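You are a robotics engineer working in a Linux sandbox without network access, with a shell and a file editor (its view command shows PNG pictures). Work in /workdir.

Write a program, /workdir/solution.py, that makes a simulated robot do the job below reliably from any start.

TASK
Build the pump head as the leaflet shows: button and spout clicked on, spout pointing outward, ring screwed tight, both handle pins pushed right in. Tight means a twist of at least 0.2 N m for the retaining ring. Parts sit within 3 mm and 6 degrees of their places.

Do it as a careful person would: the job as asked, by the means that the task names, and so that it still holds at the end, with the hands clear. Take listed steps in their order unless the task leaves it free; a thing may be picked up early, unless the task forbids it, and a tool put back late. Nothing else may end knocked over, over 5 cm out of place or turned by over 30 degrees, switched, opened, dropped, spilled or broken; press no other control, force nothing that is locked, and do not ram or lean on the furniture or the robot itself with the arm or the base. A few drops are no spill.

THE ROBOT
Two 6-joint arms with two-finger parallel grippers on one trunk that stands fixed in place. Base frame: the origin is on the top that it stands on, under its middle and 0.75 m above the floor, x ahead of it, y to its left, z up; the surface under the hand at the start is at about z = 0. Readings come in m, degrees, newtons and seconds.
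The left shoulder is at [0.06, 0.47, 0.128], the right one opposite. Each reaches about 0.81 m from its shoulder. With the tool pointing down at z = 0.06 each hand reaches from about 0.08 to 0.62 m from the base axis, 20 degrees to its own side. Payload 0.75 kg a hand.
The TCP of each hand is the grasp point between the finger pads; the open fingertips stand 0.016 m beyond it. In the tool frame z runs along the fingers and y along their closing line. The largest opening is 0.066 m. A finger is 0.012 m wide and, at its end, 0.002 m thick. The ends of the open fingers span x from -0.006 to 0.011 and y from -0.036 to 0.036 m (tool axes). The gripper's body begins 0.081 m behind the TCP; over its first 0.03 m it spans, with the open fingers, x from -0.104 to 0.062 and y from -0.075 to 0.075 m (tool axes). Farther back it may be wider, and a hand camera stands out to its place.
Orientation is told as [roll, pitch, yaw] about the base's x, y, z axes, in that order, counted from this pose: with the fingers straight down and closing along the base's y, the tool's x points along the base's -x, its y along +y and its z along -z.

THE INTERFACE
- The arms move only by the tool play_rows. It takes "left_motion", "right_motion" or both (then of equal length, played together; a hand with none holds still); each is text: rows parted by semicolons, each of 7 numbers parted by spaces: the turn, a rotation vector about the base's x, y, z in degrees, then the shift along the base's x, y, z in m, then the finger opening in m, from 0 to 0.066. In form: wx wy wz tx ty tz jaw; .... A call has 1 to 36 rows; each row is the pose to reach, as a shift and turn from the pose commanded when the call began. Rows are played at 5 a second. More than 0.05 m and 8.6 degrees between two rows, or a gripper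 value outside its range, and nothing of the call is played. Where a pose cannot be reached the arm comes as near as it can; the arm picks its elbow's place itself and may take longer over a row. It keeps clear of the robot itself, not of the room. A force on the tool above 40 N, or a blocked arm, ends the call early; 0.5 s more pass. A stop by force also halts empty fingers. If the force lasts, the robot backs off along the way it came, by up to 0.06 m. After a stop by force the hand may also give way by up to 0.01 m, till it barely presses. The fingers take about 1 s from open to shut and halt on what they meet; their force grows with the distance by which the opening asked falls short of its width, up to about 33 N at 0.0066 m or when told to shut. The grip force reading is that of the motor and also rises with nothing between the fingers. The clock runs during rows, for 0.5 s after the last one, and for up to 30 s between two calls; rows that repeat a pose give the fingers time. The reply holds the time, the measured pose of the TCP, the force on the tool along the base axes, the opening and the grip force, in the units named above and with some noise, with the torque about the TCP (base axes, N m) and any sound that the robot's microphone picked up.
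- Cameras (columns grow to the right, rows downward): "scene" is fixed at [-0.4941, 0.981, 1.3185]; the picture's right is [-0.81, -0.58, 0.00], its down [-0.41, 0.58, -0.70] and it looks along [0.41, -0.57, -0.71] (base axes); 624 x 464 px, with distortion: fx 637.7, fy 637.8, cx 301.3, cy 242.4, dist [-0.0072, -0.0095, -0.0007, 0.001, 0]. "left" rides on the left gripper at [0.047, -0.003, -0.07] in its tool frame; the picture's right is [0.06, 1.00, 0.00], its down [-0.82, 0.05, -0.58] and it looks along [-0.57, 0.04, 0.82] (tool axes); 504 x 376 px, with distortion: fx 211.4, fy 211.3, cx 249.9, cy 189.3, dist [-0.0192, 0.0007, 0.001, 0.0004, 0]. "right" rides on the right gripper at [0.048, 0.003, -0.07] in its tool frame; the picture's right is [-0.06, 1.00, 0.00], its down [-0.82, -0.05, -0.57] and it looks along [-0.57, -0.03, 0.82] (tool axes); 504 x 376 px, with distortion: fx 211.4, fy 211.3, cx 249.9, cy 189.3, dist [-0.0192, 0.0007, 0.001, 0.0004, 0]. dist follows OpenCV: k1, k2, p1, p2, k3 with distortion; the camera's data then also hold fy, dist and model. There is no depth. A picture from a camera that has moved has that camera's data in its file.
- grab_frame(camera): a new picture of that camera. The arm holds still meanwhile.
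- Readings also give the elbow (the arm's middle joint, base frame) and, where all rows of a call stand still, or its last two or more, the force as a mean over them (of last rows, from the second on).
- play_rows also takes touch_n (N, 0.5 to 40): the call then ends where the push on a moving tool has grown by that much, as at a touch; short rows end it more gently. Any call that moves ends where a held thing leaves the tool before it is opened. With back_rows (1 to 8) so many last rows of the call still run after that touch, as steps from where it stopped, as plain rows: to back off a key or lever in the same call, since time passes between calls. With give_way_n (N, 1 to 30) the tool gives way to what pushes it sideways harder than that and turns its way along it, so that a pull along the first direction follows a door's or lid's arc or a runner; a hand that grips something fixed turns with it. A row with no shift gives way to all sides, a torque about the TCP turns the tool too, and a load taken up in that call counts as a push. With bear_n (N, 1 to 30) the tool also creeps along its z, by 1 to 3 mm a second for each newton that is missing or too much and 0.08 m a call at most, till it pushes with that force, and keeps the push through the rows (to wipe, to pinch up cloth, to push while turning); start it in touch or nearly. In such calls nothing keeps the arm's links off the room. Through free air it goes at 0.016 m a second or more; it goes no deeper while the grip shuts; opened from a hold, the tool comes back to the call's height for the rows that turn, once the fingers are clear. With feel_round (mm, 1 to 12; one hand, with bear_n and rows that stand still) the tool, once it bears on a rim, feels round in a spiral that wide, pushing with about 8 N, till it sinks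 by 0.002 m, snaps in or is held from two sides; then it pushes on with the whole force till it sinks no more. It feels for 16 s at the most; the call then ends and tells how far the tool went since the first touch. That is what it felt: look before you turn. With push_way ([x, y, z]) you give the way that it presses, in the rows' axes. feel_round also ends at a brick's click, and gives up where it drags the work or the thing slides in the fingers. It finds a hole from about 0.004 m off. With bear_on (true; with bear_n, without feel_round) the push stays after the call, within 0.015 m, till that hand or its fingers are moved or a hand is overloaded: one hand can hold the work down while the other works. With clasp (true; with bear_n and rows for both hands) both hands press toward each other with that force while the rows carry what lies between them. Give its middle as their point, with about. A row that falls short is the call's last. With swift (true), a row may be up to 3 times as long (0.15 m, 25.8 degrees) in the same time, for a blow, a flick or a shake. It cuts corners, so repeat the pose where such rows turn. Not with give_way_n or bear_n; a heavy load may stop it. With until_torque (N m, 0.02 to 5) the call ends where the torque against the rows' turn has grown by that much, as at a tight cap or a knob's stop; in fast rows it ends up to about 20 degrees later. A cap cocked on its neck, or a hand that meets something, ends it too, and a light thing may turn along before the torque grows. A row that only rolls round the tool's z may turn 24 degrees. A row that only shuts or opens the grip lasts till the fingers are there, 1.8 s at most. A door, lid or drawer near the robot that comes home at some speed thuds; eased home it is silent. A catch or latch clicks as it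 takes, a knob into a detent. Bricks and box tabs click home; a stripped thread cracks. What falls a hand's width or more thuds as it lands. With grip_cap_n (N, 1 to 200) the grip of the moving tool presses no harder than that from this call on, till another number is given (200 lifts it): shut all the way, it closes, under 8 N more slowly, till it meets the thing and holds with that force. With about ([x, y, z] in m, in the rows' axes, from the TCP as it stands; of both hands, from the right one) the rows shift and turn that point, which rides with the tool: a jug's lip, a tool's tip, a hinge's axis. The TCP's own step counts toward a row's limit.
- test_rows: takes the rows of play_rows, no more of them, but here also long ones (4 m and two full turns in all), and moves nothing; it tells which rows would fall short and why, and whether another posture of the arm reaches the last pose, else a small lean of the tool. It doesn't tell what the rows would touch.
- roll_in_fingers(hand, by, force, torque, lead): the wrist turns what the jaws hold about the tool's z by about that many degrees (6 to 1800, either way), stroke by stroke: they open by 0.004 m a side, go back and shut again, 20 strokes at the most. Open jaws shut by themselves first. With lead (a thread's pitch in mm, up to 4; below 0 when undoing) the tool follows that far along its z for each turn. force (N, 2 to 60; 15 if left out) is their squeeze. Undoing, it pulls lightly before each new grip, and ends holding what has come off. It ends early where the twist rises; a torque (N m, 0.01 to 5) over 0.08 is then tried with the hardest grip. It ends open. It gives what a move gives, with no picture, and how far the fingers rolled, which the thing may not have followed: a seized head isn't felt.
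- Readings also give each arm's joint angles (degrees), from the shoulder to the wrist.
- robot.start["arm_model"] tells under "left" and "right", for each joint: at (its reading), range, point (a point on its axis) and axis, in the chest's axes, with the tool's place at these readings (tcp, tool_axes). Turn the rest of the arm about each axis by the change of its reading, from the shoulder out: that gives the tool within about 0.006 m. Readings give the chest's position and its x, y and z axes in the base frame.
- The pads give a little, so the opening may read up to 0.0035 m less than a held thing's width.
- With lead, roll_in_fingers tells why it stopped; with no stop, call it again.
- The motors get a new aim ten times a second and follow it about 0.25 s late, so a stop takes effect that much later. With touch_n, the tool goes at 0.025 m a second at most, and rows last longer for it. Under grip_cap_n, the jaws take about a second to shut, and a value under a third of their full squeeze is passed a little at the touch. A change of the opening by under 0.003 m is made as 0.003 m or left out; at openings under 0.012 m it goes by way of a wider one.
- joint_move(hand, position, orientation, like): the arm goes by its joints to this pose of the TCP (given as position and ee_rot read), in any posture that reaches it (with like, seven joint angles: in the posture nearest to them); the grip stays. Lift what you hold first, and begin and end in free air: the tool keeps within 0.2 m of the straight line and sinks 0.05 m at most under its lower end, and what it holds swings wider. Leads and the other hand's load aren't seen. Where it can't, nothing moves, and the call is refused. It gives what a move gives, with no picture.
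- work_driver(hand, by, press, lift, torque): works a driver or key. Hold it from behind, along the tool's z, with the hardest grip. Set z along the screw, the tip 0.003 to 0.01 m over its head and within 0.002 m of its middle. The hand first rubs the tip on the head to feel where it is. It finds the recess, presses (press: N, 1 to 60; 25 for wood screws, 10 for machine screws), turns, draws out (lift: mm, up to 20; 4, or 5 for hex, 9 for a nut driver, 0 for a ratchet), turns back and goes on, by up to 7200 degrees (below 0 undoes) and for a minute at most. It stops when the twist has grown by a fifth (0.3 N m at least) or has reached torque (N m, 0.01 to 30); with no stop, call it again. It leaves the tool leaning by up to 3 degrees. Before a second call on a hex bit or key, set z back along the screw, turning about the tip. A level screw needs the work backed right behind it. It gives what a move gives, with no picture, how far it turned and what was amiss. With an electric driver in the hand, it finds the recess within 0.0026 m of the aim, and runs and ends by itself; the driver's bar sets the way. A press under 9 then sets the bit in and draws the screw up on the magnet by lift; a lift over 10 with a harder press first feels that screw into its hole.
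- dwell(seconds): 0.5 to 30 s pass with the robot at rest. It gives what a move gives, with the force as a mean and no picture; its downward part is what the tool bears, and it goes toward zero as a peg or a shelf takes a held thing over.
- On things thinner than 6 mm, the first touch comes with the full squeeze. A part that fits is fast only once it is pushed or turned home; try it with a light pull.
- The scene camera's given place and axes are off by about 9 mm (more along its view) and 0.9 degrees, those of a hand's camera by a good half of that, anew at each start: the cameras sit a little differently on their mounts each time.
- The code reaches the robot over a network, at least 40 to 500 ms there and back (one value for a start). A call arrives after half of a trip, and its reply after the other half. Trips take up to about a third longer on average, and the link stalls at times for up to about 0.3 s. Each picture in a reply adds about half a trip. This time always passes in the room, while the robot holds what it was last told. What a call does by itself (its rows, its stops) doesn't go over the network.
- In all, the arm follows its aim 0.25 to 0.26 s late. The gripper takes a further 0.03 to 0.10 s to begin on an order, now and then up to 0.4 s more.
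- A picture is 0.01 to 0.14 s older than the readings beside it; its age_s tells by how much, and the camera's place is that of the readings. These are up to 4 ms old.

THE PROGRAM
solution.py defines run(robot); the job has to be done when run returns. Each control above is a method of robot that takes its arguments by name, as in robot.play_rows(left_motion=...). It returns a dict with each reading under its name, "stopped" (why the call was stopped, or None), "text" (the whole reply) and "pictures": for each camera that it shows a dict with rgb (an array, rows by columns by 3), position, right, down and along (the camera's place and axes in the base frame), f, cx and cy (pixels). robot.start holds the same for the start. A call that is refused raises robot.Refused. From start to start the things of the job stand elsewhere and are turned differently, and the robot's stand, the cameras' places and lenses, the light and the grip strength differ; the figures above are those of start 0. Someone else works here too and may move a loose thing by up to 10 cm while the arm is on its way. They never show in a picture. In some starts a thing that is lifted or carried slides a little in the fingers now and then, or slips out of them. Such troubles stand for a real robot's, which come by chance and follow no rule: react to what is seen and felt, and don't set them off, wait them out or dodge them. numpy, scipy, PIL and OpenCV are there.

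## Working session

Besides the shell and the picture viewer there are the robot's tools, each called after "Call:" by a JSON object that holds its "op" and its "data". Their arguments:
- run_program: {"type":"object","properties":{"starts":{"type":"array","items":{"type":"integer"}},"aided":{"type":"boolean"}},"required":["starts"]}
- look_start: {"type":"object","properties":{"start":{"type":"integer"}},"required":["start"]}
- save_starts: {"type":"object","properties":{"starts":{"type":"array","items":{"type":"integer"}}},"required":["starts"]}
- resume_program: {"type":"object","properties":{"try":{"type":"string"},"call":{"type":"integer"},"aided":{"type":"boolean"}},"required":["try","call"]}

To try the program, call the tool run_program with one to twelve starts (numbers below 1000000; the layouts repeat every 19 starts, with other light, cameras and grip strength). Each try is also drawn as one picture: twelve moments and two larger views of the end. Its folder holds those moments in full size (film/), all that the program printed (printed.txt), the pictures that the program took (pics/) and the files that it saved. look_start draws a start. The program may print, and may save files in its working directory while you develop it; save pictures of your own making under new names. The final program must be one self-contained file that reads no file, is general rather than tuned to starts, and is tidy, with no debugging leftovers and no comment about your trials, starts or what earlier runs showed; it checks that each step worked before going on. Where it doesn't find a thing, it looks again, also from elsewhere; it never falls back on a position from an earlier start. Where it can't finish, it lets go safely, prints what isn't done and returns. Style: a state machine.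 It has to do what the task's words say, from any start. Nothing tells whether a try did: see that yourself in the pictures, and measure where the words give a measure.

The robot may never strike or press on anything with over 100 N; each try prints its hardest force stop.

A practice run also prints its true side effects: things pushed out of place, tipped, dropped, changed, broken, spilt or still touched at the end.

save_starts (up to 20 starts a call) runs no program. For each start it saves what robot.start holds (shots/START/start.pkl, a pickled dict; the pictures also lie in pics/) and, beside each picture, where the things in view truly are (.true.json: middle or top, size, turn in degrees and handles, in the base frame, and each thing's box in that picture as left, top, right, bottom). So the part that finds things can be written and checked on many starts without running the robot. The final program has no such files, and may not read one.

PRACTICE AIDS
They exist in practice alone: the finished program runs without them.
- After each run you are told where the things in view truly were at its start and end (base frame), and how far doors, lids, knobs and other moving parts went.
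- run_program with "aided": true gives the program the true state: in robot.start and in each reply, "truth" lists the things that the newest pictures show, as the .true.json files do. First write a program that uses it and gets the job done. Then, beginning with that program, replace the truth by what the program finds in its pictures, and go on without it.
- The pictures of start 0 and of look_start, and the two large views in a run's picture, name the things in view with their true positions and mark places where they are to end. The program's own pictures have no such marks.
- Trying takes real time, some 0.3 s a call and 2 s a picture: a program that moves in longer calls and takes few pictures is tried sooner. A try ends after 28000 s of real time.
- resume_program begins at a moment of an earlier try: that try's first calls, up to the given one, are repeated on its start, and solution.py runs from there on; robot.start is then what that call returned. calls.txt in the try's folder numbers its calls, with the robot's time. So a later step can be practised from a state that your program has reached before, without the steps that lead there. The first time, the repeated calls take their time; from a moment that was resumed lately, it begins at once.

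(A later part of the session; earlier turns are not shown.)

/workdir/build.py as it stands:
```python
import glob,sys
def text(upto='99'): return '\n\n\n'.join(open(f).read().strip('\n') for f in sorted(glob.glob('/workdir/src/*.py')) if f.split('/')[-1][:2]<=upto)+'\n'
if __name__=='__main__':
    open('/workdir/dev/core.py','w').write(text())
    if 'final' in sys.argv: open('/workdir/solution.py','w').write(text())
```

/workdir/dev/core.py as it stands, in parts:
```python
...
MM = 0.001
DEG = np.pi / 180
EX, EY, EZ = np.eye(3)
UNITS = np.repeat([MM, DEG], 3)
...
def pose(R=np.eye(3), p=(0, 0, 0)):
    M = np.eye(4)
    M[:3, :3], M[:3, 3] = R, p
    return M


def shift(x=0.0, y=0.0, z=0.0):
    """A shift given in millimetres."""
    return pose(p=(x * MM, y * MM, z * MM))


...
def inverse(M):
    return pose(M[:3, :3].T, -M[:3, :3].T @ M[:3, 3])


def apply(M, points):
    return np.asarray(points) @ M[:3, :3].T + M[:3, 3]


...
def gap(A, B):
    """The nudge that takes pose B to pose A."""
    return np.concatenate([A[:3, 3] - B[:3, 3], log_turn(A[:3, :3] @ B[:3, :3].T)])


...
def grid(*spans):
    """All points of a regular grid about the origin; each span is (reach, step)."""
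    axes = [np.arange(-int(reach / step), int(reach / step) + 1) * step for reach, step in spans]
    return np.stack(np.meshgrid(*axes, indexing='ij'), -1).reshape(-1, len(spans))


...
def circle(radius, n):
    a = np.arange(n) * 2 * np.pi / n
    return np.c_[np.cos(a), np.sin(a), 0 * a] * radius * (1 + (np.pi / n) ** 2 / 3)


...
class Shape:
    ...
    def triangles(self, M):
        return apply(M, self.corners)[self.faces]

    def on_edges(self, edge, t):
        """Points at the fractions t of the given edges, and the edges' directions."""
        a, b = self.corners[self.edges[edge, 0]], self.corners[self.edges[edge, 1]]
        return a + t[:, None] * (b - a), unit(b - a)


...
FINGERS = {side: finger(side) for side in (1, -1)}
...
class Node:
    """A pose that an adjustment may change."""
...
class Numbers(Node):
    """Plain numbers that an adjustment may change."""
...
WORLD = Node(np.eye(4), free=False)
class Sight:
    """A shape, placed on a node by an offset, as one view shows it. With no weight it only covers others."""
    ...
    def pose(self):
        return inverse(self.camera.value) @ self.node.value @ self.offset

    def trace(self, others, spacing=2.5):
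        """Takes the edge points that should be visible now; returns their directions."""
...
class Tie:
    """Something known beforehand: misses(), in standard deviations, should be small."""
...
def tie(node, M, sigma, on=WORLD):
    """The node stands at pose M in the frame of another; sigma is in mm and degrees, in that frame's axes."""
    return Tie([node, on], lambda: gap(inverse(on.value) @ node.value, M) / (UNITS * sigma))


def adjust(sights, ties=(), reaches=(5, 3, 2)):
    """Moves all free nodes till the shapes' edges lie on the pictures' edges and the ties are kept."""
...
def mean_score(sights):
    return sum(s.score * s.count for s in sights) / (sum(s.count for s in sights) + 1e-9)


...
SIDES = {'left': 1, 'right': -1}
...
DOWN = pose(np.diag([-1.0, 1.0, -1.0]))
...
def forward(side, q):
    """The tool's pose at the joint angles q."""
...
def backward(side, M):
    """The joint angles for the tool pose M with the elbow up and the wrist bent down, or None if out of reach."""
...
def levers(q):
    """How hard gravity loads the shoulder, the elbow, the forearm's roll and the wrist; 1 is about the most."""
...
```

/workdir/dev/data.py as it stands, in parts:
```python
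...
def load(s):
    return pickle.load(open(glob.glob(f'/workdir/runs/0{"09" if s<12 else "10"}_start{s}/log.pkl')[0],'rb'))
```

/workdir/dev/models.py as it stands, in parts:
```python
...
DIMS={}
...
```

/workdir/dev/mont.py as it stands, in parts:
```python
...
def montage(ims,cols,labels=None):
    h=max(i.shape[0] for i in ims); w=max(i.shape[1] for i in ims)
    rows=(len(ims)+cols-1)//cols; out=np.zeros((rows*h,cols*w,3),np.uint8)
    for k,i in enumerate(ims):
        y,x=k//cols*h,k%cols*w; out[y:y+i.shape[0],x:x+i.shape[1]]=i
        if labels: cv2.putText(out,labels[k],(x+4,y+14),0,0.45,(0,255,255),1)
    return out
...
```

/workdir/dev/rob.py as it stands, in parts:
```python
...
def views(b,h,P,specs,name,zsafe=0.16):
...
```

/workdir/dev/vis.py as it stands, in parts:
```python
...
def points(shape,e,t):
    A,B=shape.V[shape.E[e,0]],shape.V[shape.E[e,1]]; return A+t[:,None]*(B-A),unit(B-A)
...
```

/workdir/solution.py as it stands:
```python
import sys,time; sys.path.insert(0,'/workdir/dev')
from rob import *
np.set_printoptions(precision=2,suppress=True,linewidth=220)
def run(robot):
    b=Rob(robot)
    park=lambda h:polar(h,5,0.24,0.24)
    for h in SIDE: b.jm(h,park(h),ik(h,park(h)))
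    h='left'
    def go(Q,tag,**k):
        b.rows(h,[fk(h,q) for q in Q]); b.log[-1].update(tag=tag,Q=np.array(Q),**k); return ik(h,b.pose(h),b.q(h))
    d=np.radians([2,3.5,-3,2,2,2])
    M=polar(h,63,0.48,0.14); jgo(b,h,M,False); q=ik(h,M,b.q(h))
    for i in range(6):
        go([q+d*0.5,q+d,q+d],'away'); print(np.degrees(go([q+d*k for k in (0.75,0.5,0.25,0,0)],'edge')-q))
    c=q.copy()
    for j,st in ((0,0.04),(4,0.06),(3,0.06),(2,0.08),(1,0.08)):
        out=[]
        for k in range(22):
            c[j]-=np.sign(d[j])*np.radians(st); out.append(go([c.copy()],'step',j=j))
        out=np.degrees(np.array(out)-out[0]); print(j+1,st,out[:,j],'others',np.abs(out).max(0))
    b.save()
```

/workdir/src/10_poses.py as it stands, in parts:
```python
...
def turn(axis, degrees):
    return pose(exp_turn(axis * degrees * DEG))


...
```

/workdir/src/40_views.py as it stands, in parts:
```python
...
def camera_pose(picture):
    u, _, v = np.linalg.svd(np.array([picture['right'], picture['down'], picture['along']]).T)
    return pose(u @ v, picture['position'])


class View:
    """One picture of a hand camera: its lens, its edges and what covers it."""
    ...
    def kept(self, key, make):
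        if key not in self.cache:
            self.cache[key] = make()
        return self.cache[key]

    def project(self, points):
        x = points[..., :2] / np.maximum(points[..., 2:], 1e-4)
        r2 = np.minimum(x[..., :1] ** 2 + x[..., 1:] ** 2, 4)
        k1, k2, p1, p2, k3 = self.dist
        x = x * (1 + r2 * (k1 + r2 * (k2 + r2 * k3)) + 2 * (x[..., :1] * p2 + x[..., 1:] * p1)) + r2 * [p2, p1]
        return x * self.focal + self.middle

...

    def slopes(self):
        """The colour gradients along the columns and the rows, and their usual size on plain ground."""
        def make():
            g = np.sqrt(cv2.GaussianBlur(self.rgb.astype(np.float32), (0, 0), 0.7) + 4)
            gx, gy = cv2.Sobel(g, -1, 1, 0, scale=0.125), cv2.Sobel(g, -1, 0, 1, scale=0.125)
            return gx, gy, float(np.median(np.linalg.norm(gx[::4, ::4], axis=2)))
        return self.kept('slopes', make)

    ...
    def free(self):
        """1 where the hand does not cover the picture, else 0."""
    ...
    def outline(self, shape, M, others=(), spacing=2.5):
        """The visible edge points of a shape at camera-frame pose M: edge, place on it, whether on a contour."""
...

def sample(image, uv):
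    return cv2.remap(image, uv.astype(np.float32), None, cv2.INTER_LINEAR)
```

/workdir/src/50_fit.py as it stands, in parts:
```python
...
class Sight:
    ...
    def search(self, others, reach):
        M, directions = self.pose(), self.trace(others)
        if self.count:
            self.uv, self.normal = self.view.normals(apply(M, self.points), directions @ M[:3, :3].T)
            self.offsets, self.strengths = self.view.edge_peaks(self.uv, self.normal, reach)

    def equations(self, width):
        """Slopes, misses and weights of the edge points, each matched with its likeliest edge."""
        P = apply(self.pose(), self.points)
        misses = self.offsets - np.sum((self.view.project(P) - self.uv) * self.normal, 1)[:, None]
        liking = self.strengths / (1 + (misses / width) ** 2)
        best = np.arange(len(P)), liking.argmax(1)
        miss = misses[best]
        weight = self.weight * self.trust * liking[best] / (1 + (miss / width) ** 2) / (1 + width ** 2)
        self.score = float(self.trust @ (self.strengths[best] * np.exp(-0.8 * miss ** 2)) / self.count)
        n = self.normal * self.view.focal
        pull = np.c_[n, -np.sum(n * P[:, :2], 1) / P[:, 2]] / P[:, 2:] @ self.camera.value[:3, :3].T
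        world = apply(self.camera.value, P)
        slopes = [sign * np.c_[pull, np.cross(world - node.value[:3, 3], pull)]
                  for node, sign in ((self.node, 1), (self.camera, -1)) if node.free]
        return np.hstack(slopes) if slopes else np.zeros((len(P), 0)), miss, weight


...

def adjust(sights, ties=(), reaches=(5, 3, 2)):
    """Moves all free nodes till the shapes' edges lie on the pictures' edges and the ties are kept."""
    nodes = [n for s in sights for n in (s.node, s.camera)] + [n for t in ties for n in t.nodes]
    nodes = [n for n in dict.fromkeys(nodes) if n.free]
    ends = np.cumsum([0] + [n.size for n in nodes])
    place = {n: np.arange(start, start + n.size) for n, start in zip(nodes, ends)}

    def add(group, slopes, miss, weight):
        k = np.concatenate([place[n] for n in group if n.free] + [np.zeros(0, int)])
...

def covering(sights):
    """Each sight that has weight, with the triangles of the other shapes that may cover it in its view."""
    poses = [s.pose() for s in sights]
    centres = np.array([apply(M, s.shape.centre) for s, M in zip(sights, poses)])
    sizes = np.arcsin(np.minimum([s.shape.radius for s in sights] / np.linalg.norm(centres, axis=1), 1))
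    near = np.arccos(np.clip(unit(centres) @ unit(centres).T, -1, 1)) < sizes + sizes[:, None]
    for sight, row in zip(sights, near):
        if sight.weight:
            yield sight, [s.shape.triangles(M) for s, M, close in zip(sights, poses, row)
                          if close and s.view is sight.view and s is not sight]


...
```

View /workdir/v/a.png

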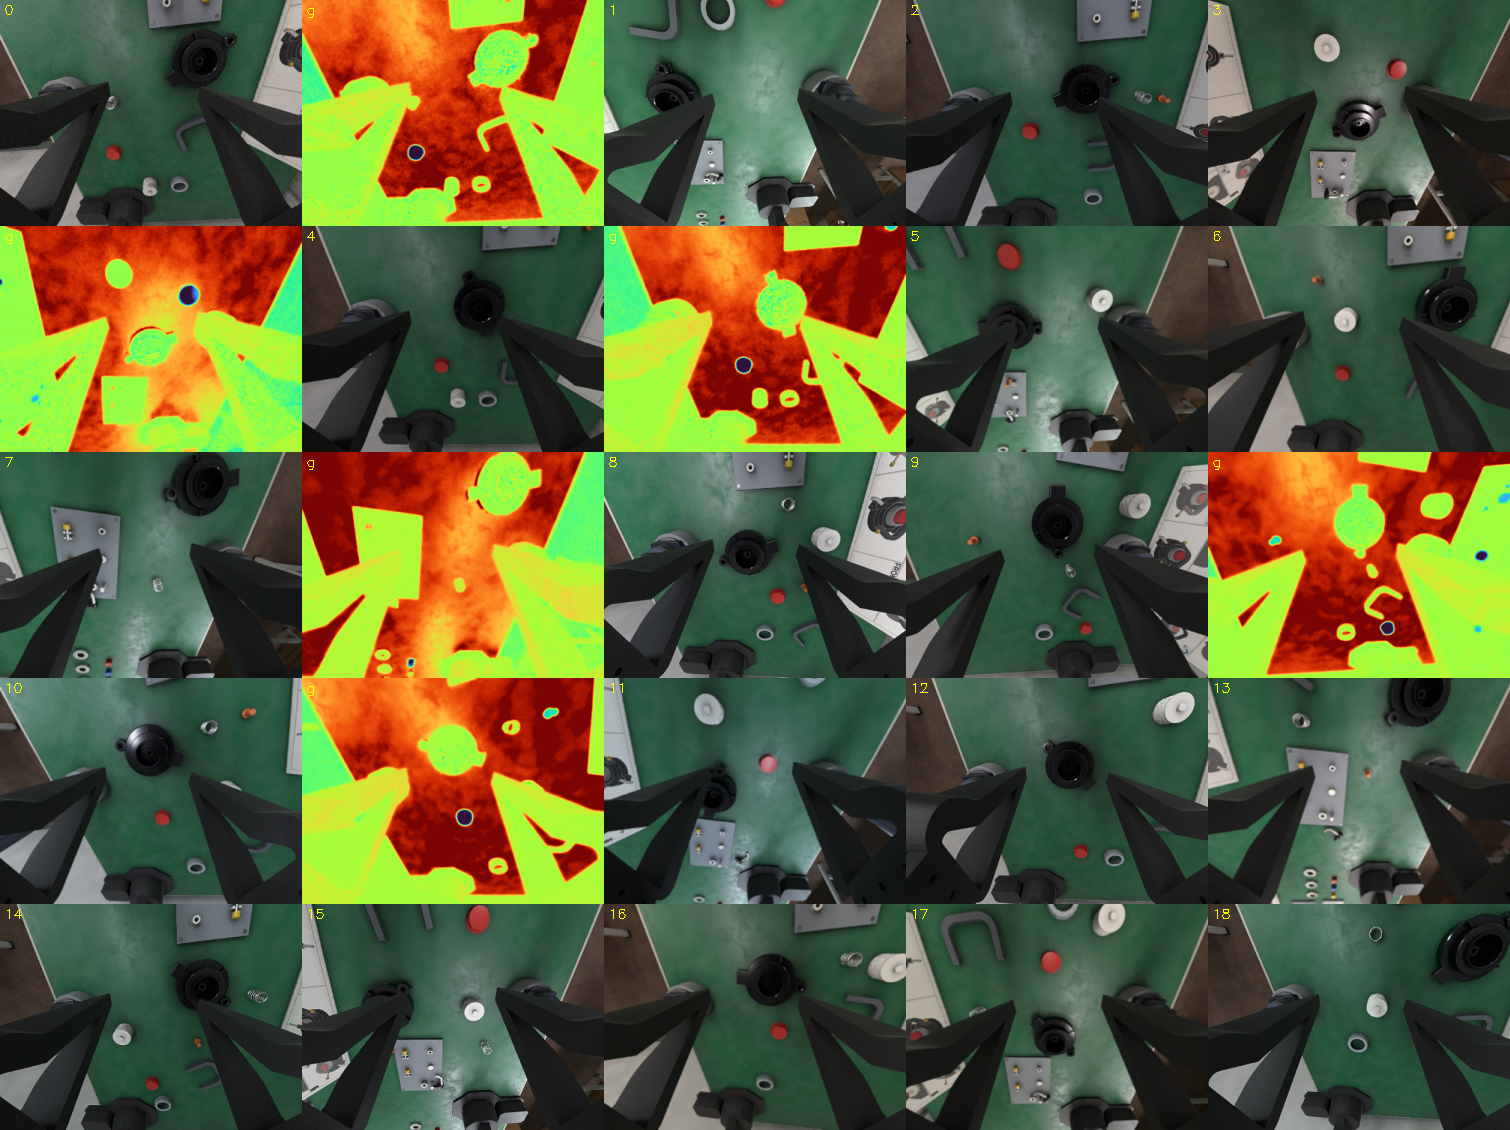

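```bash
cd /workdir && python3 - <<'E'
import re
p='src/40_views.py'; s=open(p).read()
s=s.replace('''    def slopes(self):
        """The colour gradients along the columns and the rows, and their usual size on plain ground."""
        def make():
            g = np.sqrt(cv2.GaussianBlur(self.rgb.astype(np.float32), (0, 0), 0.7) + 4)
            gx, gy = cv2.Sobel(g, -1, 1, 0, scale=0.125), cv2.Sobel(g, -1, 0, 1, scale=0.125)
''','''    def tones(self):
        """The smoothed picture on a square-root scale, which evens out light and shade."""
        return self.kept('tones', lambda: np.sqrt(cv2.GaussianBlur(self.rgb.astype(np.float32), (0, 0), 0.7) + 4))

    def slopes(self):
        """The colour gradients along the columns and the rows, and their usual size on plain ground."""
        def make():
            gx, gy = (cv2.Sobel(self.tones(), -1, dx, 1 - dx, scale=0.125) for dx in (1, 0))
''')
s=s.replace('''def sample(image, uv):''','''def hues(tones):
    """Lightness, greenness and warmth (red against blue) of square-root tones."""
    return tones @ np.float32([[1 / 3, -0.65, 1], [1 / 3, 1, 0], [1 / 3, -0.35, -1]])


def sample(image, uv):''')
open(p,'w').write(s)
E
cat > src/65_eye.py <<'E'
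# ---------------------------------------------------------------------------------------- calibration

def read_pose(reading, name):
    R = Rotation.from_euler('xyz', reading[name + '_ee_rot'], degrees=True).as_matrix()
    return pose(R @ DOWN[:3, :3], reading[name + '_position'])


class Eye:
    """A hand camera with what is known of its mount and of how far its arm's joints are off their readings."""

    def __init__(self, name, start):
        self.name, self.side = name, SIDES[name]
        self.given_mount = inverse(read_pose(start, name)) @ camera_pose(start['pictures'][name])
        self.mount = Node(self.given_mount)
        self.errors = Numbers(np.zeros(len(ERROR_SPREAD)))

    def true_joints(self, q):
        return q + self.errors.value[:6] + np.r_[0, self.errors.value[6:], 0] * levers(q)

    def tool(self, q):
        """Where the tool truly is at the joint readings q."""
        return forward(self.side, self.true_joints(q))

    def view(self, picture, opening):
        view = View(picture)
        view.eye, view.opening = self, opening
        view.q = backward(self.side, camera_pose(picture) @ inverse(self.given_mount))
        view.camera = Node(self.camera(view.q))
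        self.cover(view)
        return view

    def camera(self, q):
        return self.tool(q) @ self.mount.value

    def cover(self, view):
        view.covers = np.vstack([s.shape.triangles(s.pose()) for s in self.finger_sights(view)])
        view.cache = {}

    def finger_sights(self, view):
        def slim_part(points, contour):
            x, y, z = points.T / MM
            return contour & ((z > -32) | (z > -50) & (x < -10) & (abs(y) < 9))
        return [Sight(view, shape, WORLD, shift(y=side * view.opening / MM / 2), camera=self.mount, choose=slim_part)
                for side, shape in FINGERS.items()]

    def find_mount(self, views):
        """Finds how the camera sits on the hand from the fingers' outlines."""
        sights = [sight for view in views for sight in self.finger_sights(view)]
        for view in views:
            view.covers, view.cache = np.zeros((0, 3, 3)), {}
        shifts, support = grid((13, 1), (13, 1), (13, 1.5)) * MM, 0
        for sight in sights:
            M, directions = sight.pose(), sight.trace([], spacing=6)
            k = sight.trust > 0
            support += sight.view.support(apply(M, sight.points[k]), directions[k] @ M[:3, :3].T, shifts, 2)
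        self.mount.value = self.mount.value @ pose(p=-shifts[support.argmax()])
        adjust(sights, [tie(self.mount, self.given_mount, [5, 5, 5, 0.35, 0.35, 0.35])])
        for view in views:
            self.cover(view)
        return mean_score(sights)

    def hold(self, view, sigma):
        """The tie that keeps a view's camera near where the arm's joints put it."""
        def misses():
            return gap(view.camera.value @ inverse(self.mount.value), self.tool(view.q)) / (UNITS * sigma)
        return Tie([view.camera, self.errors, self.mount], misses)

    def usual_errors(self):
        return Tie([self.errors], lambda: (self.errors.value - USUAL_ERRORS) / ERROR_SPREAD)


USUAL_ERRORS = np.zeros(10) * DEG
ERROR_SPREAD = np.array([1.5, 2, 2, 2.5, 2.5, 2.5, 1, 1, 0.5, 0.5]) * DEG


def islands(view):
    """The spots that stand free on the green mat: their rays, and their hue and size to tell them apart."""
    hue = hues(view.tones())
    count, labels, stats, centres = cv2.connectedComponentsWithStats((hue[..., 1] < 0.65).astype(np.uint8))
    touching = set(labels[view.free() == 0])
    found = []
    for k in range(1, count):
        ray = view.rays(centres[k])
        down = -view.camera.value[2, :3] @ ray
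        size = np.sqrt(stats[k, 4] / np.linalg.norm(ray)) / view.focal[0] * np.linalg.norm(ray) ** 0
        size *= view.camera.value[2, 3] / max(down, 1e-3)
        if k not in touching and stats[k, 4] > 20 and down > 0.4 * np.linalg.norm(ray) and 10 * MM < size < 140 * MM:
            light, green, warm = np.median(hue[labels == k], 0)
            found.append((ray, [np.log(light) / 0.15, green / 0.6, warm / 0.7, np.log(size) / 0.2]))
    return found


def line_up(views):
    """Finds the joints' errors roughly: they have to bring each island to one place in all views."""
    spots = [(i, ray, looks) for i, view in enumerate(views) for ray, looks in islands(view)]
    which, rays, looks = (np.array(column) for column in zip(*spots))
    likeness = np.exp(-0.25 * np.sum((looks[:, None] - looks) ** 2, 2)) * (which[:, None] < which)
    a, b = np.nonzero(likeness > 0.1)
    eyes = list(dict.fromkeys(view.eye for view in views))

    def misses():
        cameras = np.array([view.eye.camera(view.q) for view in views])[which]
        slope = np.einsum('nij,nj->ni', cameras[:, :3, :3], rays)
        slope = slope[:, :2] / slope[:, 2:]
        places = cameras[:, :2, 3] + slope * (17 * MM - cameras[:, 2, 3:])
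        apart, parallax = (places[a] - places[b]) / MM, 7 * (slope[a] - slope[b])
        rise = -np.sum(apart * parallax, 1) / (np.sum(parallax ** 2, 1) + 3 ** 2)
        return np.c_[apart + rise[:, None] * parallax, 3 * rise]

    for width in (50, 40, 30, 22, 16, 12, 9, 7, 5, 5):
        weights = likeness[a, b] / (1 + np.sum(misses() ** 2, 1) / width ** 2) ** 2
        pairs = Tie([eye.errors for eye in eyes], lambda: (misses() * np.sqrt(weights)[:, None]).ravel() / width)
        adjust([], [pairs] + [eye.usual_errors() for eye in eyes], reaches=(0,))
    for view in views:
        view.camera.value = view.eye.camera(view.q)
    return np.sum(np.linalg.norm(misses(), axis=1) < 8), len(a)
E
python3 build.py && cat > dev/lay.py <<'E'
"Loads a layout's recorded pictures as views, with the true poses of the parts."
from core import *; from data import load; from mont import *
import pickle
np.set_printoptions(precision=2,suppress=True,linewidth=200)
def start(s): return pickle.load(open(f'/workdir/shots/{s}/start.pkl','rb'))
def views_of(s,close=True):
    st=start(s); eyes={h:Eye(h,st) for h in SIDES}; V=[]
    for e in load(s):
        if e['kind']!='pic' or not close and not (e['name']=='start' or e['name'].startswith('survey')): continue
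        v=eyes[e['hand']].view(e['pic'],e['read'][e['hand']+'_gripper_width']); v.name=e['hand'][0]+' '+e['name']; v.truth=e['truth'] or []; V.append(v)
    for h,eye in eyes.items(): eye.sc=eye.find_mount([v for v in V if v.eye is eye][:4])
    return eyes,V
def truth_of(s):
    import json
    out={}
    for t in json.load(open(f'/workdir/shots/{s}/pics/000_scene.true.json'))['things']: out.setdefault(t['name'],[]).append(t)
    return out
def draw(view,items,z=2,g=0.6,crop=None):
    im=cv2.resize((255*(view.rgb[:,:,::-1]/255.)**g).astype(np.uint8),None,fx=z,fy=z,interpolation=cv2.INTER_CUBIC)
    C=inverse(view.camera.value); items=[(s,C@M) for s,M in items]; tr=[s.triangles(M) for s,M in items]
    for i,(s,M) in enumerate(items):
        e,t,c=view.outline(s,M,tr[:i]+tr[i+1:],max(1.2,5/z))
        if not len(e): continue
        uv=(view.project(apply(M,s.on_edges(e,t)[0]))+0.5)*z-0.5
        for p,cc in zip(uv,c): cv2.circle(im,(int(round(p[0]*8)),int(round(p[1]*8))),6,(0,0,255) if cc else (0,255,255),-1,cv2.LINE_AA,3)
    if crop is not None:
        P,n=crop; c=(view.project(apply(C,P))+0.5)*z-0.5; im=cv2.getRectSubPix(im,(n,n),(float(round(c[0])),float(round(c[1]))))
    return im
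E
cd dev && head -c 600 ../shots/3/pics/000_scene.true.json; cat > t1.py <<'E'
from lay import *; import time,sys
for s in range(19):
    t=time.time(); eyes,V=views_of(s,False); t1=time.time(); n=line_up(V)
    print(s,n,*[(round(e.sc,2),e.errors.value/DEG) for e in eyes.values()],round(t1-t,1),round(time.time()-t1,1))
E
python3 t1.py
```

```text
{"time_s": 0.0, "things": [{"name": "pump housing", "centre": [0.169, 0.063, 0.027], "size": [0.112, 0.151, 0.054], "yaw": 122.0, "tilt": 0, "foot_top_z": [0.0, 0.054], "box": [263, 264, 326, 314]}, {"name": "air valve", "centre": [0.341, 0.024, 0.017], "size": [0.016, 0.016, 0.034], "yaw": -144.0, "tilt": 0, "foot_top_z": [0.0, 0.034], "box": [274, 213, 281, 221]}, {"name": "pump spring", "centre": [0.37, 0.257, 0.017], "size": [0.024, 0.023, 0.034], "yaw": -140.0, "tilt": 0, "foot_top_z": [0.0, 0.034], "box": [173, 240, 185, 254]}, {"name": "pump bellows", "centre": [0.254, -0.103, 0.023], "Traceback (most recent call last):
  File "/workdir/dev/t1.py", line 3, in <module>
    t=time.time(); eyes,V=views_of(s,False); t1=time.time(); n=line_up(V)
                                                               ~~~~~~~^^^
  File "/workdir/dev/core.py", line 634, in line_up
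    adjust([], [pairs] + [eye.usual_errors() for eye in eyes], reaches=(0,))
    ~~~~~~^^^^^^^^^^^^^^^^^^^^^^^^^^^^^^^^^^^^^^^^^^^^^^^^^^^^^^^^^^^^^^^^^^
  File "/workdir/dev/core.py", line 430, in adjust
    for sight, others in covering(sights):
                         ~~~~~~~~^^^^^^^^
  File "/workdir/dev/core.py", line 452, in covering
    sizes = np.arcsin(np.minimum([s.shape.radius for s in sights] / np.linalg.norm(centres, axis=1), 1))
                                                                    ~~~~~~~~~~~~~~^^^^^^^^^^^^^^^^^
    return sqrt(add.reduce(s, axis=axis, keepdims=keepdims))
                ~~~~~~~~~~^^^^^^^^^^^^^^^^^^^^^^^^^^^^^^^^^
numpy.exceptions.AxisError: axis 1 is out of bounds for array of dimension 1
```

```bash
cd /workdir && python3 - <<'E'
p='src/50_fit.py'; s=open(p).read()
i=s.index('def adjust('); j=s.index('def covering(')
s=s[:i]+'''def solve(terms):
    """One least-squares step; each term holds free nodes, slopes, misses and weights."""
    nodes = list(dict.fromkeys(node for term in terms for node in term[0]))
    ends = np.cumsum([0] + [node.size for node in nodes])
    place = {node: np.arange(start, start + node.size) for node, start in zip(nodes, ends)}
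    normal, right = np.eye(ends[-1]) * 1e-3, np.zeros(ends[-1])
    for group, slopes, misses, weights in terms:
        if group:
            k = np.concatenate([place[node] for node in group])
            normal[np.ix_(k, k)] += (slopes.T * weights) @ slopes
            right[k] += slopes.T @ (weights * misses)
    spread = np.linalg.inv(normal)
    step = spread @ right
    for node, k in place.items():
        node.value, node.spread = node.step(node.value, step[k]), spread[np.ix_(k, k)]


def adjust(sights, ties=(), reaches=(5, 3, 2)):
    """Moves all free nodes till the shapes' edges lie on the pictures' edges and the ties are kept."""
    for reach in reaches:
        for sight, others in covering(sights):
            sight.search(others, reach)
        slopes = [t.slopes() for t in ties]
        for width in np.maximum(reach * np.array([0.6, 0.35, 0.2, 0.2]), 0.5):
            solve([s.equations(width) for s in sights if s.weight and s.count]
                  + [(t.nodes, slope, t.misses(), 1) for t, slope in zip(ties, slopes)])


'''+s[j:]
s=s.replace('''        slopes = [sign * np.c_[pull, np.cross(world - node.value[:3, 3], pull)]
                  for node, sign in ((self.node, 1), (self.camera, -1)) if node.free]
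        return np.hstack(slopes) if slopes else np.zeros((len(P), 0)), miss, weight
''','''        nodes = [node for node in (self.node, self.camera) if node.free]
        slopes = [np.c_[pull, np.cross(world - n.value[:3, 3], pull)] * (1 if n is self.node else -1) for n in nodes]
        return nodes, np.hstack(slopes) if nodes else None, miss, weight
''').replace('"""Slopes, misses and weights of the edge points, each matched with its likeliest edge."""','"""The least-squares term of the edge points, each matched with its likeliest edge."""')
open(p,'w').write(s)
p='src/65_eye.py'; s=open(p).read()
s=s.replace("adjust([], [pairs] + [eye.usual_errors() for eye in eyes], reaches=(0,))","solve([(t.nodes, t.slopes(), t.misses(), 1) for t in [pairs] + [eye.usual_errors() for eye in eyes]])")
s=s.replace(" * np.linalg.norm(ray) ** 0","")
open(p,'w').write(s)
E
python3 build.py; cd dev; python3 t1.py
```

```text
0 (np.int64(20), 86) (np.float64(0.75), array([ 0.02, -0.43, -0.35, -2.13, -1.02, -1.05, -0.11, -0.01, -0.  ,  0.07])) (np.float64(0.71), array([ 0.3 , -0.28, -0.23, -0.52,  1.09, -2.43, -0.06, -0.04, -0.  ,  0.01])) 1.1 0.3
1 (np.int64(57), 171) (np.float64(0.75), array([-0.18, -0.22,  0.15,  0.66, -0.18, -1.39,  0.04,  0.1 ,  0.  ,  0.07])) (np.float64(0.81), array([ 0.06,  0.07, -0.59,  2.35, -1.73, -0.09,  0.06, -0.06, -0.  ,  0.06])) 1.0 0.3
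2 (np.int64(115), 398) (np.float64(0.82), array([-0.08,  0.14, -0.1 , -2.98,  0.64,  0.41,  0.15, -0.09, -0.  ,  0.01])) (np.float64(0.79), array([ 0.3 ,  0.12, -1.28,  1.55, -1.6 , -1.22, -0.23, -0.31,  0.  ,  0.06])) 1.0 0.3
3 (np.int64(68), 198) (np.float64(0.75), array([ 0.05,  0.01,  0.32,  0.92, -0.77, -0.3 , -0.03,  0.13,  0.  ,  0.06])) (np.float64(0.76), array([-0.71, -0.27,  0.15,  1.62,  1.27, -1.37, -0.02, -0.02,  0.  , -0.06])) 1.0 0.3
4 (np.int64(78), 281) (np.float64(0.79), array([ 0.53,  0.15, -0.08, -1.22, -2.74,  1.49, -0.15, -0.13,  0.  , -0.1 ])) (np.float64(0.8), array([-0.09,  0.02, -0.42, -1.63, -0.07, -1.37, -0.13, -0.14,  0.  , -0.04])) 1.0 0.3
5 (np.int64(57), 215) (np.float64(0.76), array([-0.49, -0.55,  0.5 ,  0.3 ,  2.23, -3.  ,  0.07,  0.08,  0.  , -0.02])) (np.float64(0.8), array([ 0.04, -0.68, -0.41,  1.03, -0.02,  0.24,  0.22,  0.1 , -0.  ,  0.12])) 1.0 0.3
6 (np.int64(36), 109) (np.float64(0.75), array([-0.64, -0.24,  0.03,  0.85,  2.09,  0.02,  0.01, -0.11, -0.  , -0.1 ])) (np.float64(0.75), array([ 0.66, -0.81, -0.05, -1.79, -0.12, -0.16, -0.28,  0.04, -0.  ,  0.06])) 1.1 0.3
7 (np.int64(103), 405) (np.float64(0.82), array([-0.1 , -0.53, -0.19,  0.86,  1.62, -2.27,  0.02, -0.05,  0.  ,  0.04])) (np.float64(0.79), array([-0.15, -0.14,  0.33, -0.6 ,  0.92, -2.7 ,  0.02,  0.03,  0.  , -0.02])) 1.0 0.3
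8 (np.int64(50), 171) (np.float64(0.85), array([-0.05,  0.2 ,  0.01, -0.05, -0.84,  1.93, -0.14, -0.02,  0.  , -0.04])) (np.float64(0.82), array([ 0.4 ,  0.38, -0.06, -1.63, -0.55, -0.39, -0.01,  0.03,  0.  ,  0.03])) 1.0 0.3
9 (np.int64(56), 169) (np.float64(0.77), array([ 0.22, -0.03, -0.33, -1.07, -0.23,  0.67, -0.01,  0.07,  0.  ,  0.12])) (np.float64(0.81), array([-0.72, -0.28,  0.16,  1.25,  0.09, -0.84, -0.02,  0.06,  0.  ,  0.02])) 1.0 0.3
10 (np.int64(149), 282) (np.float64(0.78), array([-0.34,  0.01,  0.29,  0.99,  0.04, -7.26, -0.19,  0.25,  0.  ,  0.17])) (np.float64(0.79), array([-1.04,  0.18, -0.51,  4.09,  0.5 , -1.03,  0.32, -0.05,  0.  ,  0.12])) 1.0 0.3
11 (np.int64(89), 217) (np.float64(0.78), array([ 0.23,  0.14,  0.16, -2.08, -0.38, -0.62, -0.25,  0.12,  0.  ,  0.11])) (np.float64(0.76), array([ 1.22,  0.31, -0.13, -2.06, -1.74, -4.48, -0.28,  0.09,  0.  ,  0.1 ])) 1.1 0.3
12 (np.int64(72), 240) (np.float64(0.82), array([-0.26,  0.22,  0.04,  0.14,  0.17, -1.12, -0.1 , -0.12,  0.  , -0.06])) (np.float64(0.83), array([ 0.75,  0.05, -0.71, -1.25, -1.03, -0.52, -0.01, -0.03, -0.  ,  0.15])) 1.1 0.3
13 (np.int64(92), 437) (np.float64(0.77), array([-0.66, -0.  , -0.84,  0.06,  0.76,  2.71,  0.03, -0.2 ,  0.  ,  0.03])) (np.float64(0.77), array([ 0.3 ,  0.13, -0.89, -0.57, -2.17, -1.76,  0.03, -0.19, -0.  ,  0.  ])) 1.0 0.3
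14 (np.int64(75), 200) (np.float64(0.8), array([-0.44, -0.24, -0.17, -1.32,  1.45, -0.86,  0.15,  0.06,  0.  ,  0.1 ])) (np.float64(0.81), array([ 0.76,  0.18, -0.16, -3.62, -0.68,  0.08,  0.02, -0.14,  0.  , -0.11])) 1.0 0.3
15 (np.int64(28), 108) (np.float64(0.67), array([-0.64, -0.25, -0.15,  2.45,  1.68, -0.16,  0.  , -0.07,  0.  , -0.03])) (np.float64(0.81), array([-0.2 ,  0.36,  0.15,  1.46,  0.02,  2.37,  0.09,  0.03, -0.  , -0.  ])) 1.0 0.3
16 (np.int64(73), 286) (np.float64(0.78), array([-1.59, -0.13, -0.3 ,  4.53,  0.02, -0.79,  0.11, -0.09,  0.  ,  0.01])) (np.float64(0.8), array([ 0.48, -0.  , -0.02, -2.53, -0.36,  0.53, -0.1 ,  0.04,  0.  ,  0.08])) 1.1 0.3
17 (np.int64(92), 325) (np.float64(0.78), array([-1.69, -0.43, -0.96,  6.13, -0.68,  1.02,  0.51, -0.2 , -0.  , -0.  ])) (np.float64(0.8), array([-0.09, -0.17, -0.26, -2.21,  0.39,  2.54,  0.35,  0.14,  0.  ,  0.22])) 1.0 0.3
18 (np.int64(128), 279) (np.float64(0.83), array([-0.61, -0.48, -0.17,  2.63,  0.02, -1.9 , -0.16, -0.06,  0.  , -0.04])) (np.float64(0.8), array([-0.02, -0.51, -0.33,  0.01,  0.38,  0.43,  0.21,  0.06,  0.  ,  0.1 ])) 1.1 0.3
```

```bash
cd /workdir/dev && cat >> lay.py <<'E'
import models
ROUND={'air valve':'valve','pump spring':'spring','pump bellows':'bellows','pump button':'button','retaining ring':'ring'}
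def true_parts(s,truth=None):
    "name -> pose, as far as the truth tells"
    T={}
    if truth is None:
        for c in ('scene','left','right'):
            import json
            for t in json.load(open(f'/workdir/shots/{s}/pics/000_{c}.true.json'))['things']:
                if not any(np.allclose(t['centre'],u['centre'],atol=0.003) for u in T.get(t['name'],[])): T.setdefault(t['name'],[]).append(t)
    else:
        for t in truth: T.setdefault(t['name'],[]).append(t)
    P={}
    for n,k in ROUND.items():
        for t in T.get(n,[]):
            if t['tilt']<3: P[k]=pose(p=t['centre'][:2]+[max(t['foot_top_z'][0],0)])
    for t in T.get('pump housing',[]): P['housing']=pose(p=t['centre'][:2]+[0])@turn(EZ,t['yaw']-90)@shift(-0.4)
    for t in T.get('carrying handle',[]): P['handle']=pose(p=t['centre'][:2]+[0])@turn(EZ,t['yaw']-90)@shift(33)
    pins=sorted(T.get('handle pin',[]),key=lambda t:t['centre'][1])
    for i,t in enumerate(pins): P[f'pin{i}']=pose(p=t['centre'])@turn(EX,90)@shift(z=-17.5)
    if len(pins)==2 and s!=9: P['tray']=pose(p=[pins[0]['centre'][0]-0.035,pins[0]['centre'][1]+0.064,0])
    return P,T
E
cat > t2.py <<'E'
from lay import *; import time,sys
SH={k:b(p) for k,(b,p) in models.DIMS.items()}
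def truth_line_up(V,P):
    marks=np.array([apply(M,SH[k].centre) for k,M in P.items() if k in('valve','spring','bellows','button','ring','housing')])
    sizes=np.array([{'valve':16,'spring':25,'bellows':52,'button':46,'ring':52,'housing':118}[k] for k in P if k in('valve','spring','bellows','button','ring','housing')])*MM
    spots=[(i,r,l) for i,v in enumerate(V) for r,l in islands(v)]
    w,rays,looks=map(np.array,zip(*spots)); like=np.exp(-0.5*((looks[:,3:]*0.2-np.log(sizes))/0.2)**2)
    eyes=list(dict.fromkeys(v.eye for v in V))
    def mis():
        C=np.array([v.eye.camera(v.q) for v in V])[w]; d=np.einsum('nij,nj->ni',C[:,:3,:3],rays); d=d[:,:2]/d[:,2:]
        return (C[:,None,:2,3]+d[:,None]*(marks[None,:,2:]-C[:,None,2,3:])-marks[None,:,:2])/MM
    for width in (30,22,16,12,9,7,5,4,3,3):
        W=like/(1+(mis()**2).sum(2)/width**2)**2
        t=Tie([e.errors for e in eyes],lambda:(mis()*np.sqrt(W)[...,None]).ravel()/width*3)
        solve([(t.nodes,t.slopes(),t.misses(),1) for t in [t]+[e.usual_errors() for e in eyes]])
    for v in V: v.camera.value=v.eye.camera(v.q)
    d=np.linalg.norm(mis(),axis=2).min(1); return len(d),(d<5).sum(),np.median(d)
if __name__=='__main__':
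  for s in range(19):
    eyes,V=views_of(s); P,T=true_parts(s); n=truth_line_up(V,P)
    print(s,n,*[e.errors.value/DEG for e in eyes.values()])
    if s==int(sys.argv[1]):
        cv2.imwrite('/workdir/v/a.png',montage([draw(v,[(SH[k.rstrip('01')],M) for k,M in P.items()],1) for v in V[2:14]],3))
E
python3 t2.py 3
```

```text
0 (28, np.int64(14), np.float64(5.084517937932114)) [-1.11  1.25 -1.34 -1.57 -1.48 -2.63 -0.24 -0.15 -0.    0.03] [-0.09 -0.51 -0.98 -1.04  2.16 -2.66  0.89 -0.25  0.29 -0.22]
1 (60, np.int64(31), np.float64(4.333997753874723)) [-0.35 -0.28  0.08  0.75 -0.31 -1.96 -0.33  0.37  0.4   0.12] [-0.12 -0.82  0.17  2.53 -2.38  0.28  0.02  0.85  0.3   0.57]
2 (76, np.int64(34), np.float64(6.315192384345991)) [ 0.84  0.48 -1.77 -3.37  1.6   0.42  1.02  0.41  0.04 -0.12] [ 0.02 -1.03  0.51  2.   -2.85 -1.07  0.09  0.69  0.39  0.72]
3 (61, np.int64(37), np.float64(2.9969673184859635)) [ 0.18 -0.22 -0.04  0.71 -0.51 -0.04  0.1   0.28  0.12  0.46] [-0.95 -0.6   0.13  1.71  1.58 -1.66  0.18 -0.36  0.01 -0.28]
4 (73, np.int64(37), np.float64(4.956793410833724)) [ 0.67  0.27  0.16 -0.78 -2.49  2.25 -0.66  0.59 -0.1   0.77] [ 1.11  0.56 -0.95 -1.66 -0.56 -1.13 -0.12  0.71 -0.16 -0.03]
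5 (60, np.int64(31), np.float64(3.1180468553671115)) [-0.99  1.34 -1.94  0.14  3.85 -3.81  0.26 -0.34 -0.    0.39] [ 0.16 -1.05 -0.03  0.62 -0.62  0.87  0.43  0.45  0.11  0.07]
6 (36, np.int64(19), np.float64(4.643062306799214)) [-0.94 -0.02 -1.98  0.09  3.95 -0.8   1.25 -0.72  0.   -0.58] [ 1.14  0.55 -0.63 -2.11 -0.66  0.76 -1.22  0.46 -0.2   0.21]
7 (70, np.int64(29), np.float64(7.802039142220561)) [-0.66 -0.07  0.18  1.08  1.02 -2.39 -0.33 -0.05  0.01  0.26] [-0.73  1.68 -1.21 -0.31  1.68 -3.12  0.62 -0.54  0.01  0.27]
8 (60, np.int64(35), np.float64(3.340344210079124)) [ 0.38  0.28 -0.37 -0.35  0.09  2.53  0.08 -0.22  0.02  0.34] [ 1.09 -0.14 -0.11 -1.72 -0.82 -0.11 -0.05  0.28 -0.26  0.2 ]
9 (52, np.int64(30), np.float64(2.8763638119043344)) [ 0.25  0.54 -0.48 -0.98 -0.16  0.56 -0.67  0.28 -0.01  0.08] [-0.63 -0.49 -0.32  1.26 -0.34 -1.16  0.78  0.83 -0.28  0.11]
10 (68, np.int64(53), np.float64(2.191814847859744)) [-0.43 -0.84 -0.12  0.96 -0.24 -7.49  0.87  1.05  0.23  0.11] [-1.05 -0.33 -0.7   3.8   1.18 -0.9   1.18 -0.37 -0.11  0.17]
11 (71, np.int64(39), np.float64(3.0943260292054755)) [ 0.89  0.    0.66 -2.27 -0.63 -0.52  0.06 -0.32  0.08  0.06] [ 1.43  0.39  0.16 -1.74 -2.06 -4.35 -0.87  0.54  0.32  0.18]
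12 (63, np.int64(30), np.float64(7.332885563360437)) [-0.16  0.16 -0.96  0.07  1.16 -1.13  0.54  0.32  0.27  0.23] [ 0.81  0.42 -0.38 -0.8  -1.69 -0.39 -0.75  0.36 -0.19  0.41]
13 (74, np.int64(23), np.float64(110.0206479881864)) [-0.13  0.37 -0.15  0.4  -0.02  2.71 -0.29  0.02 -0.    0.07] [-0.12 -2.15  1.62 -0.11 -2.85 -1.96 -0.83  0.34  0.09 -0.03]
14 (69, np.int64(36), np.float64(4.601178156546719)) [ 0.27  0.5  -1.49 -1.55  2.25 -0.74  0.5  -0.26  0.07 -0.17] [ 1.23  2.13 -1.21 -3.62  0.53  0.78 -0.9  -0.12 -0.29  0.17]
15 (35, np.int64(19), np.float64(3.1463644874131416)) [-1.5   0.32  0.5   2.87  1.1  -0.55 -0.11 -0.56  0.   -0.18] [-0.29 -0.51  0.99  1.13 -0.48  2.82  1.27 -0.85 -0.01  0.  ]
16 (61, np.int64(34), np.float64(3.3677436638694127)) [-1.6  -0.91  0.45  4.36  0.32 -0.63  1.34 -0.41  0.06 -0.02] [ 1.38  0.05 -0.95 -2.86 -0.24  0.38  0.3   0.41  0.05  0.09]
17 (65, np.int64(37), np.float64(3.165974408917221)) [-1.69 -1.9   0.54  6.33 -1.43  1.33  1.31  0.31  0.28  0.2 ] [ 0.54  0.15 -0.8  -2.28  0.53  2.38  0.39  0.16  0.24  0.34]
18 (64, np.int64(45), np.float64(2.196095026918428)) [-0.85 -0.9   0.41  2.55 -0.31 -2.    0.46 -0.13 -0.06 -0.16] [ 0.22 -0.77 -0.28 -0.29 -0.12  0.58  0.51  0.39 -0.04 -0.13]
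```

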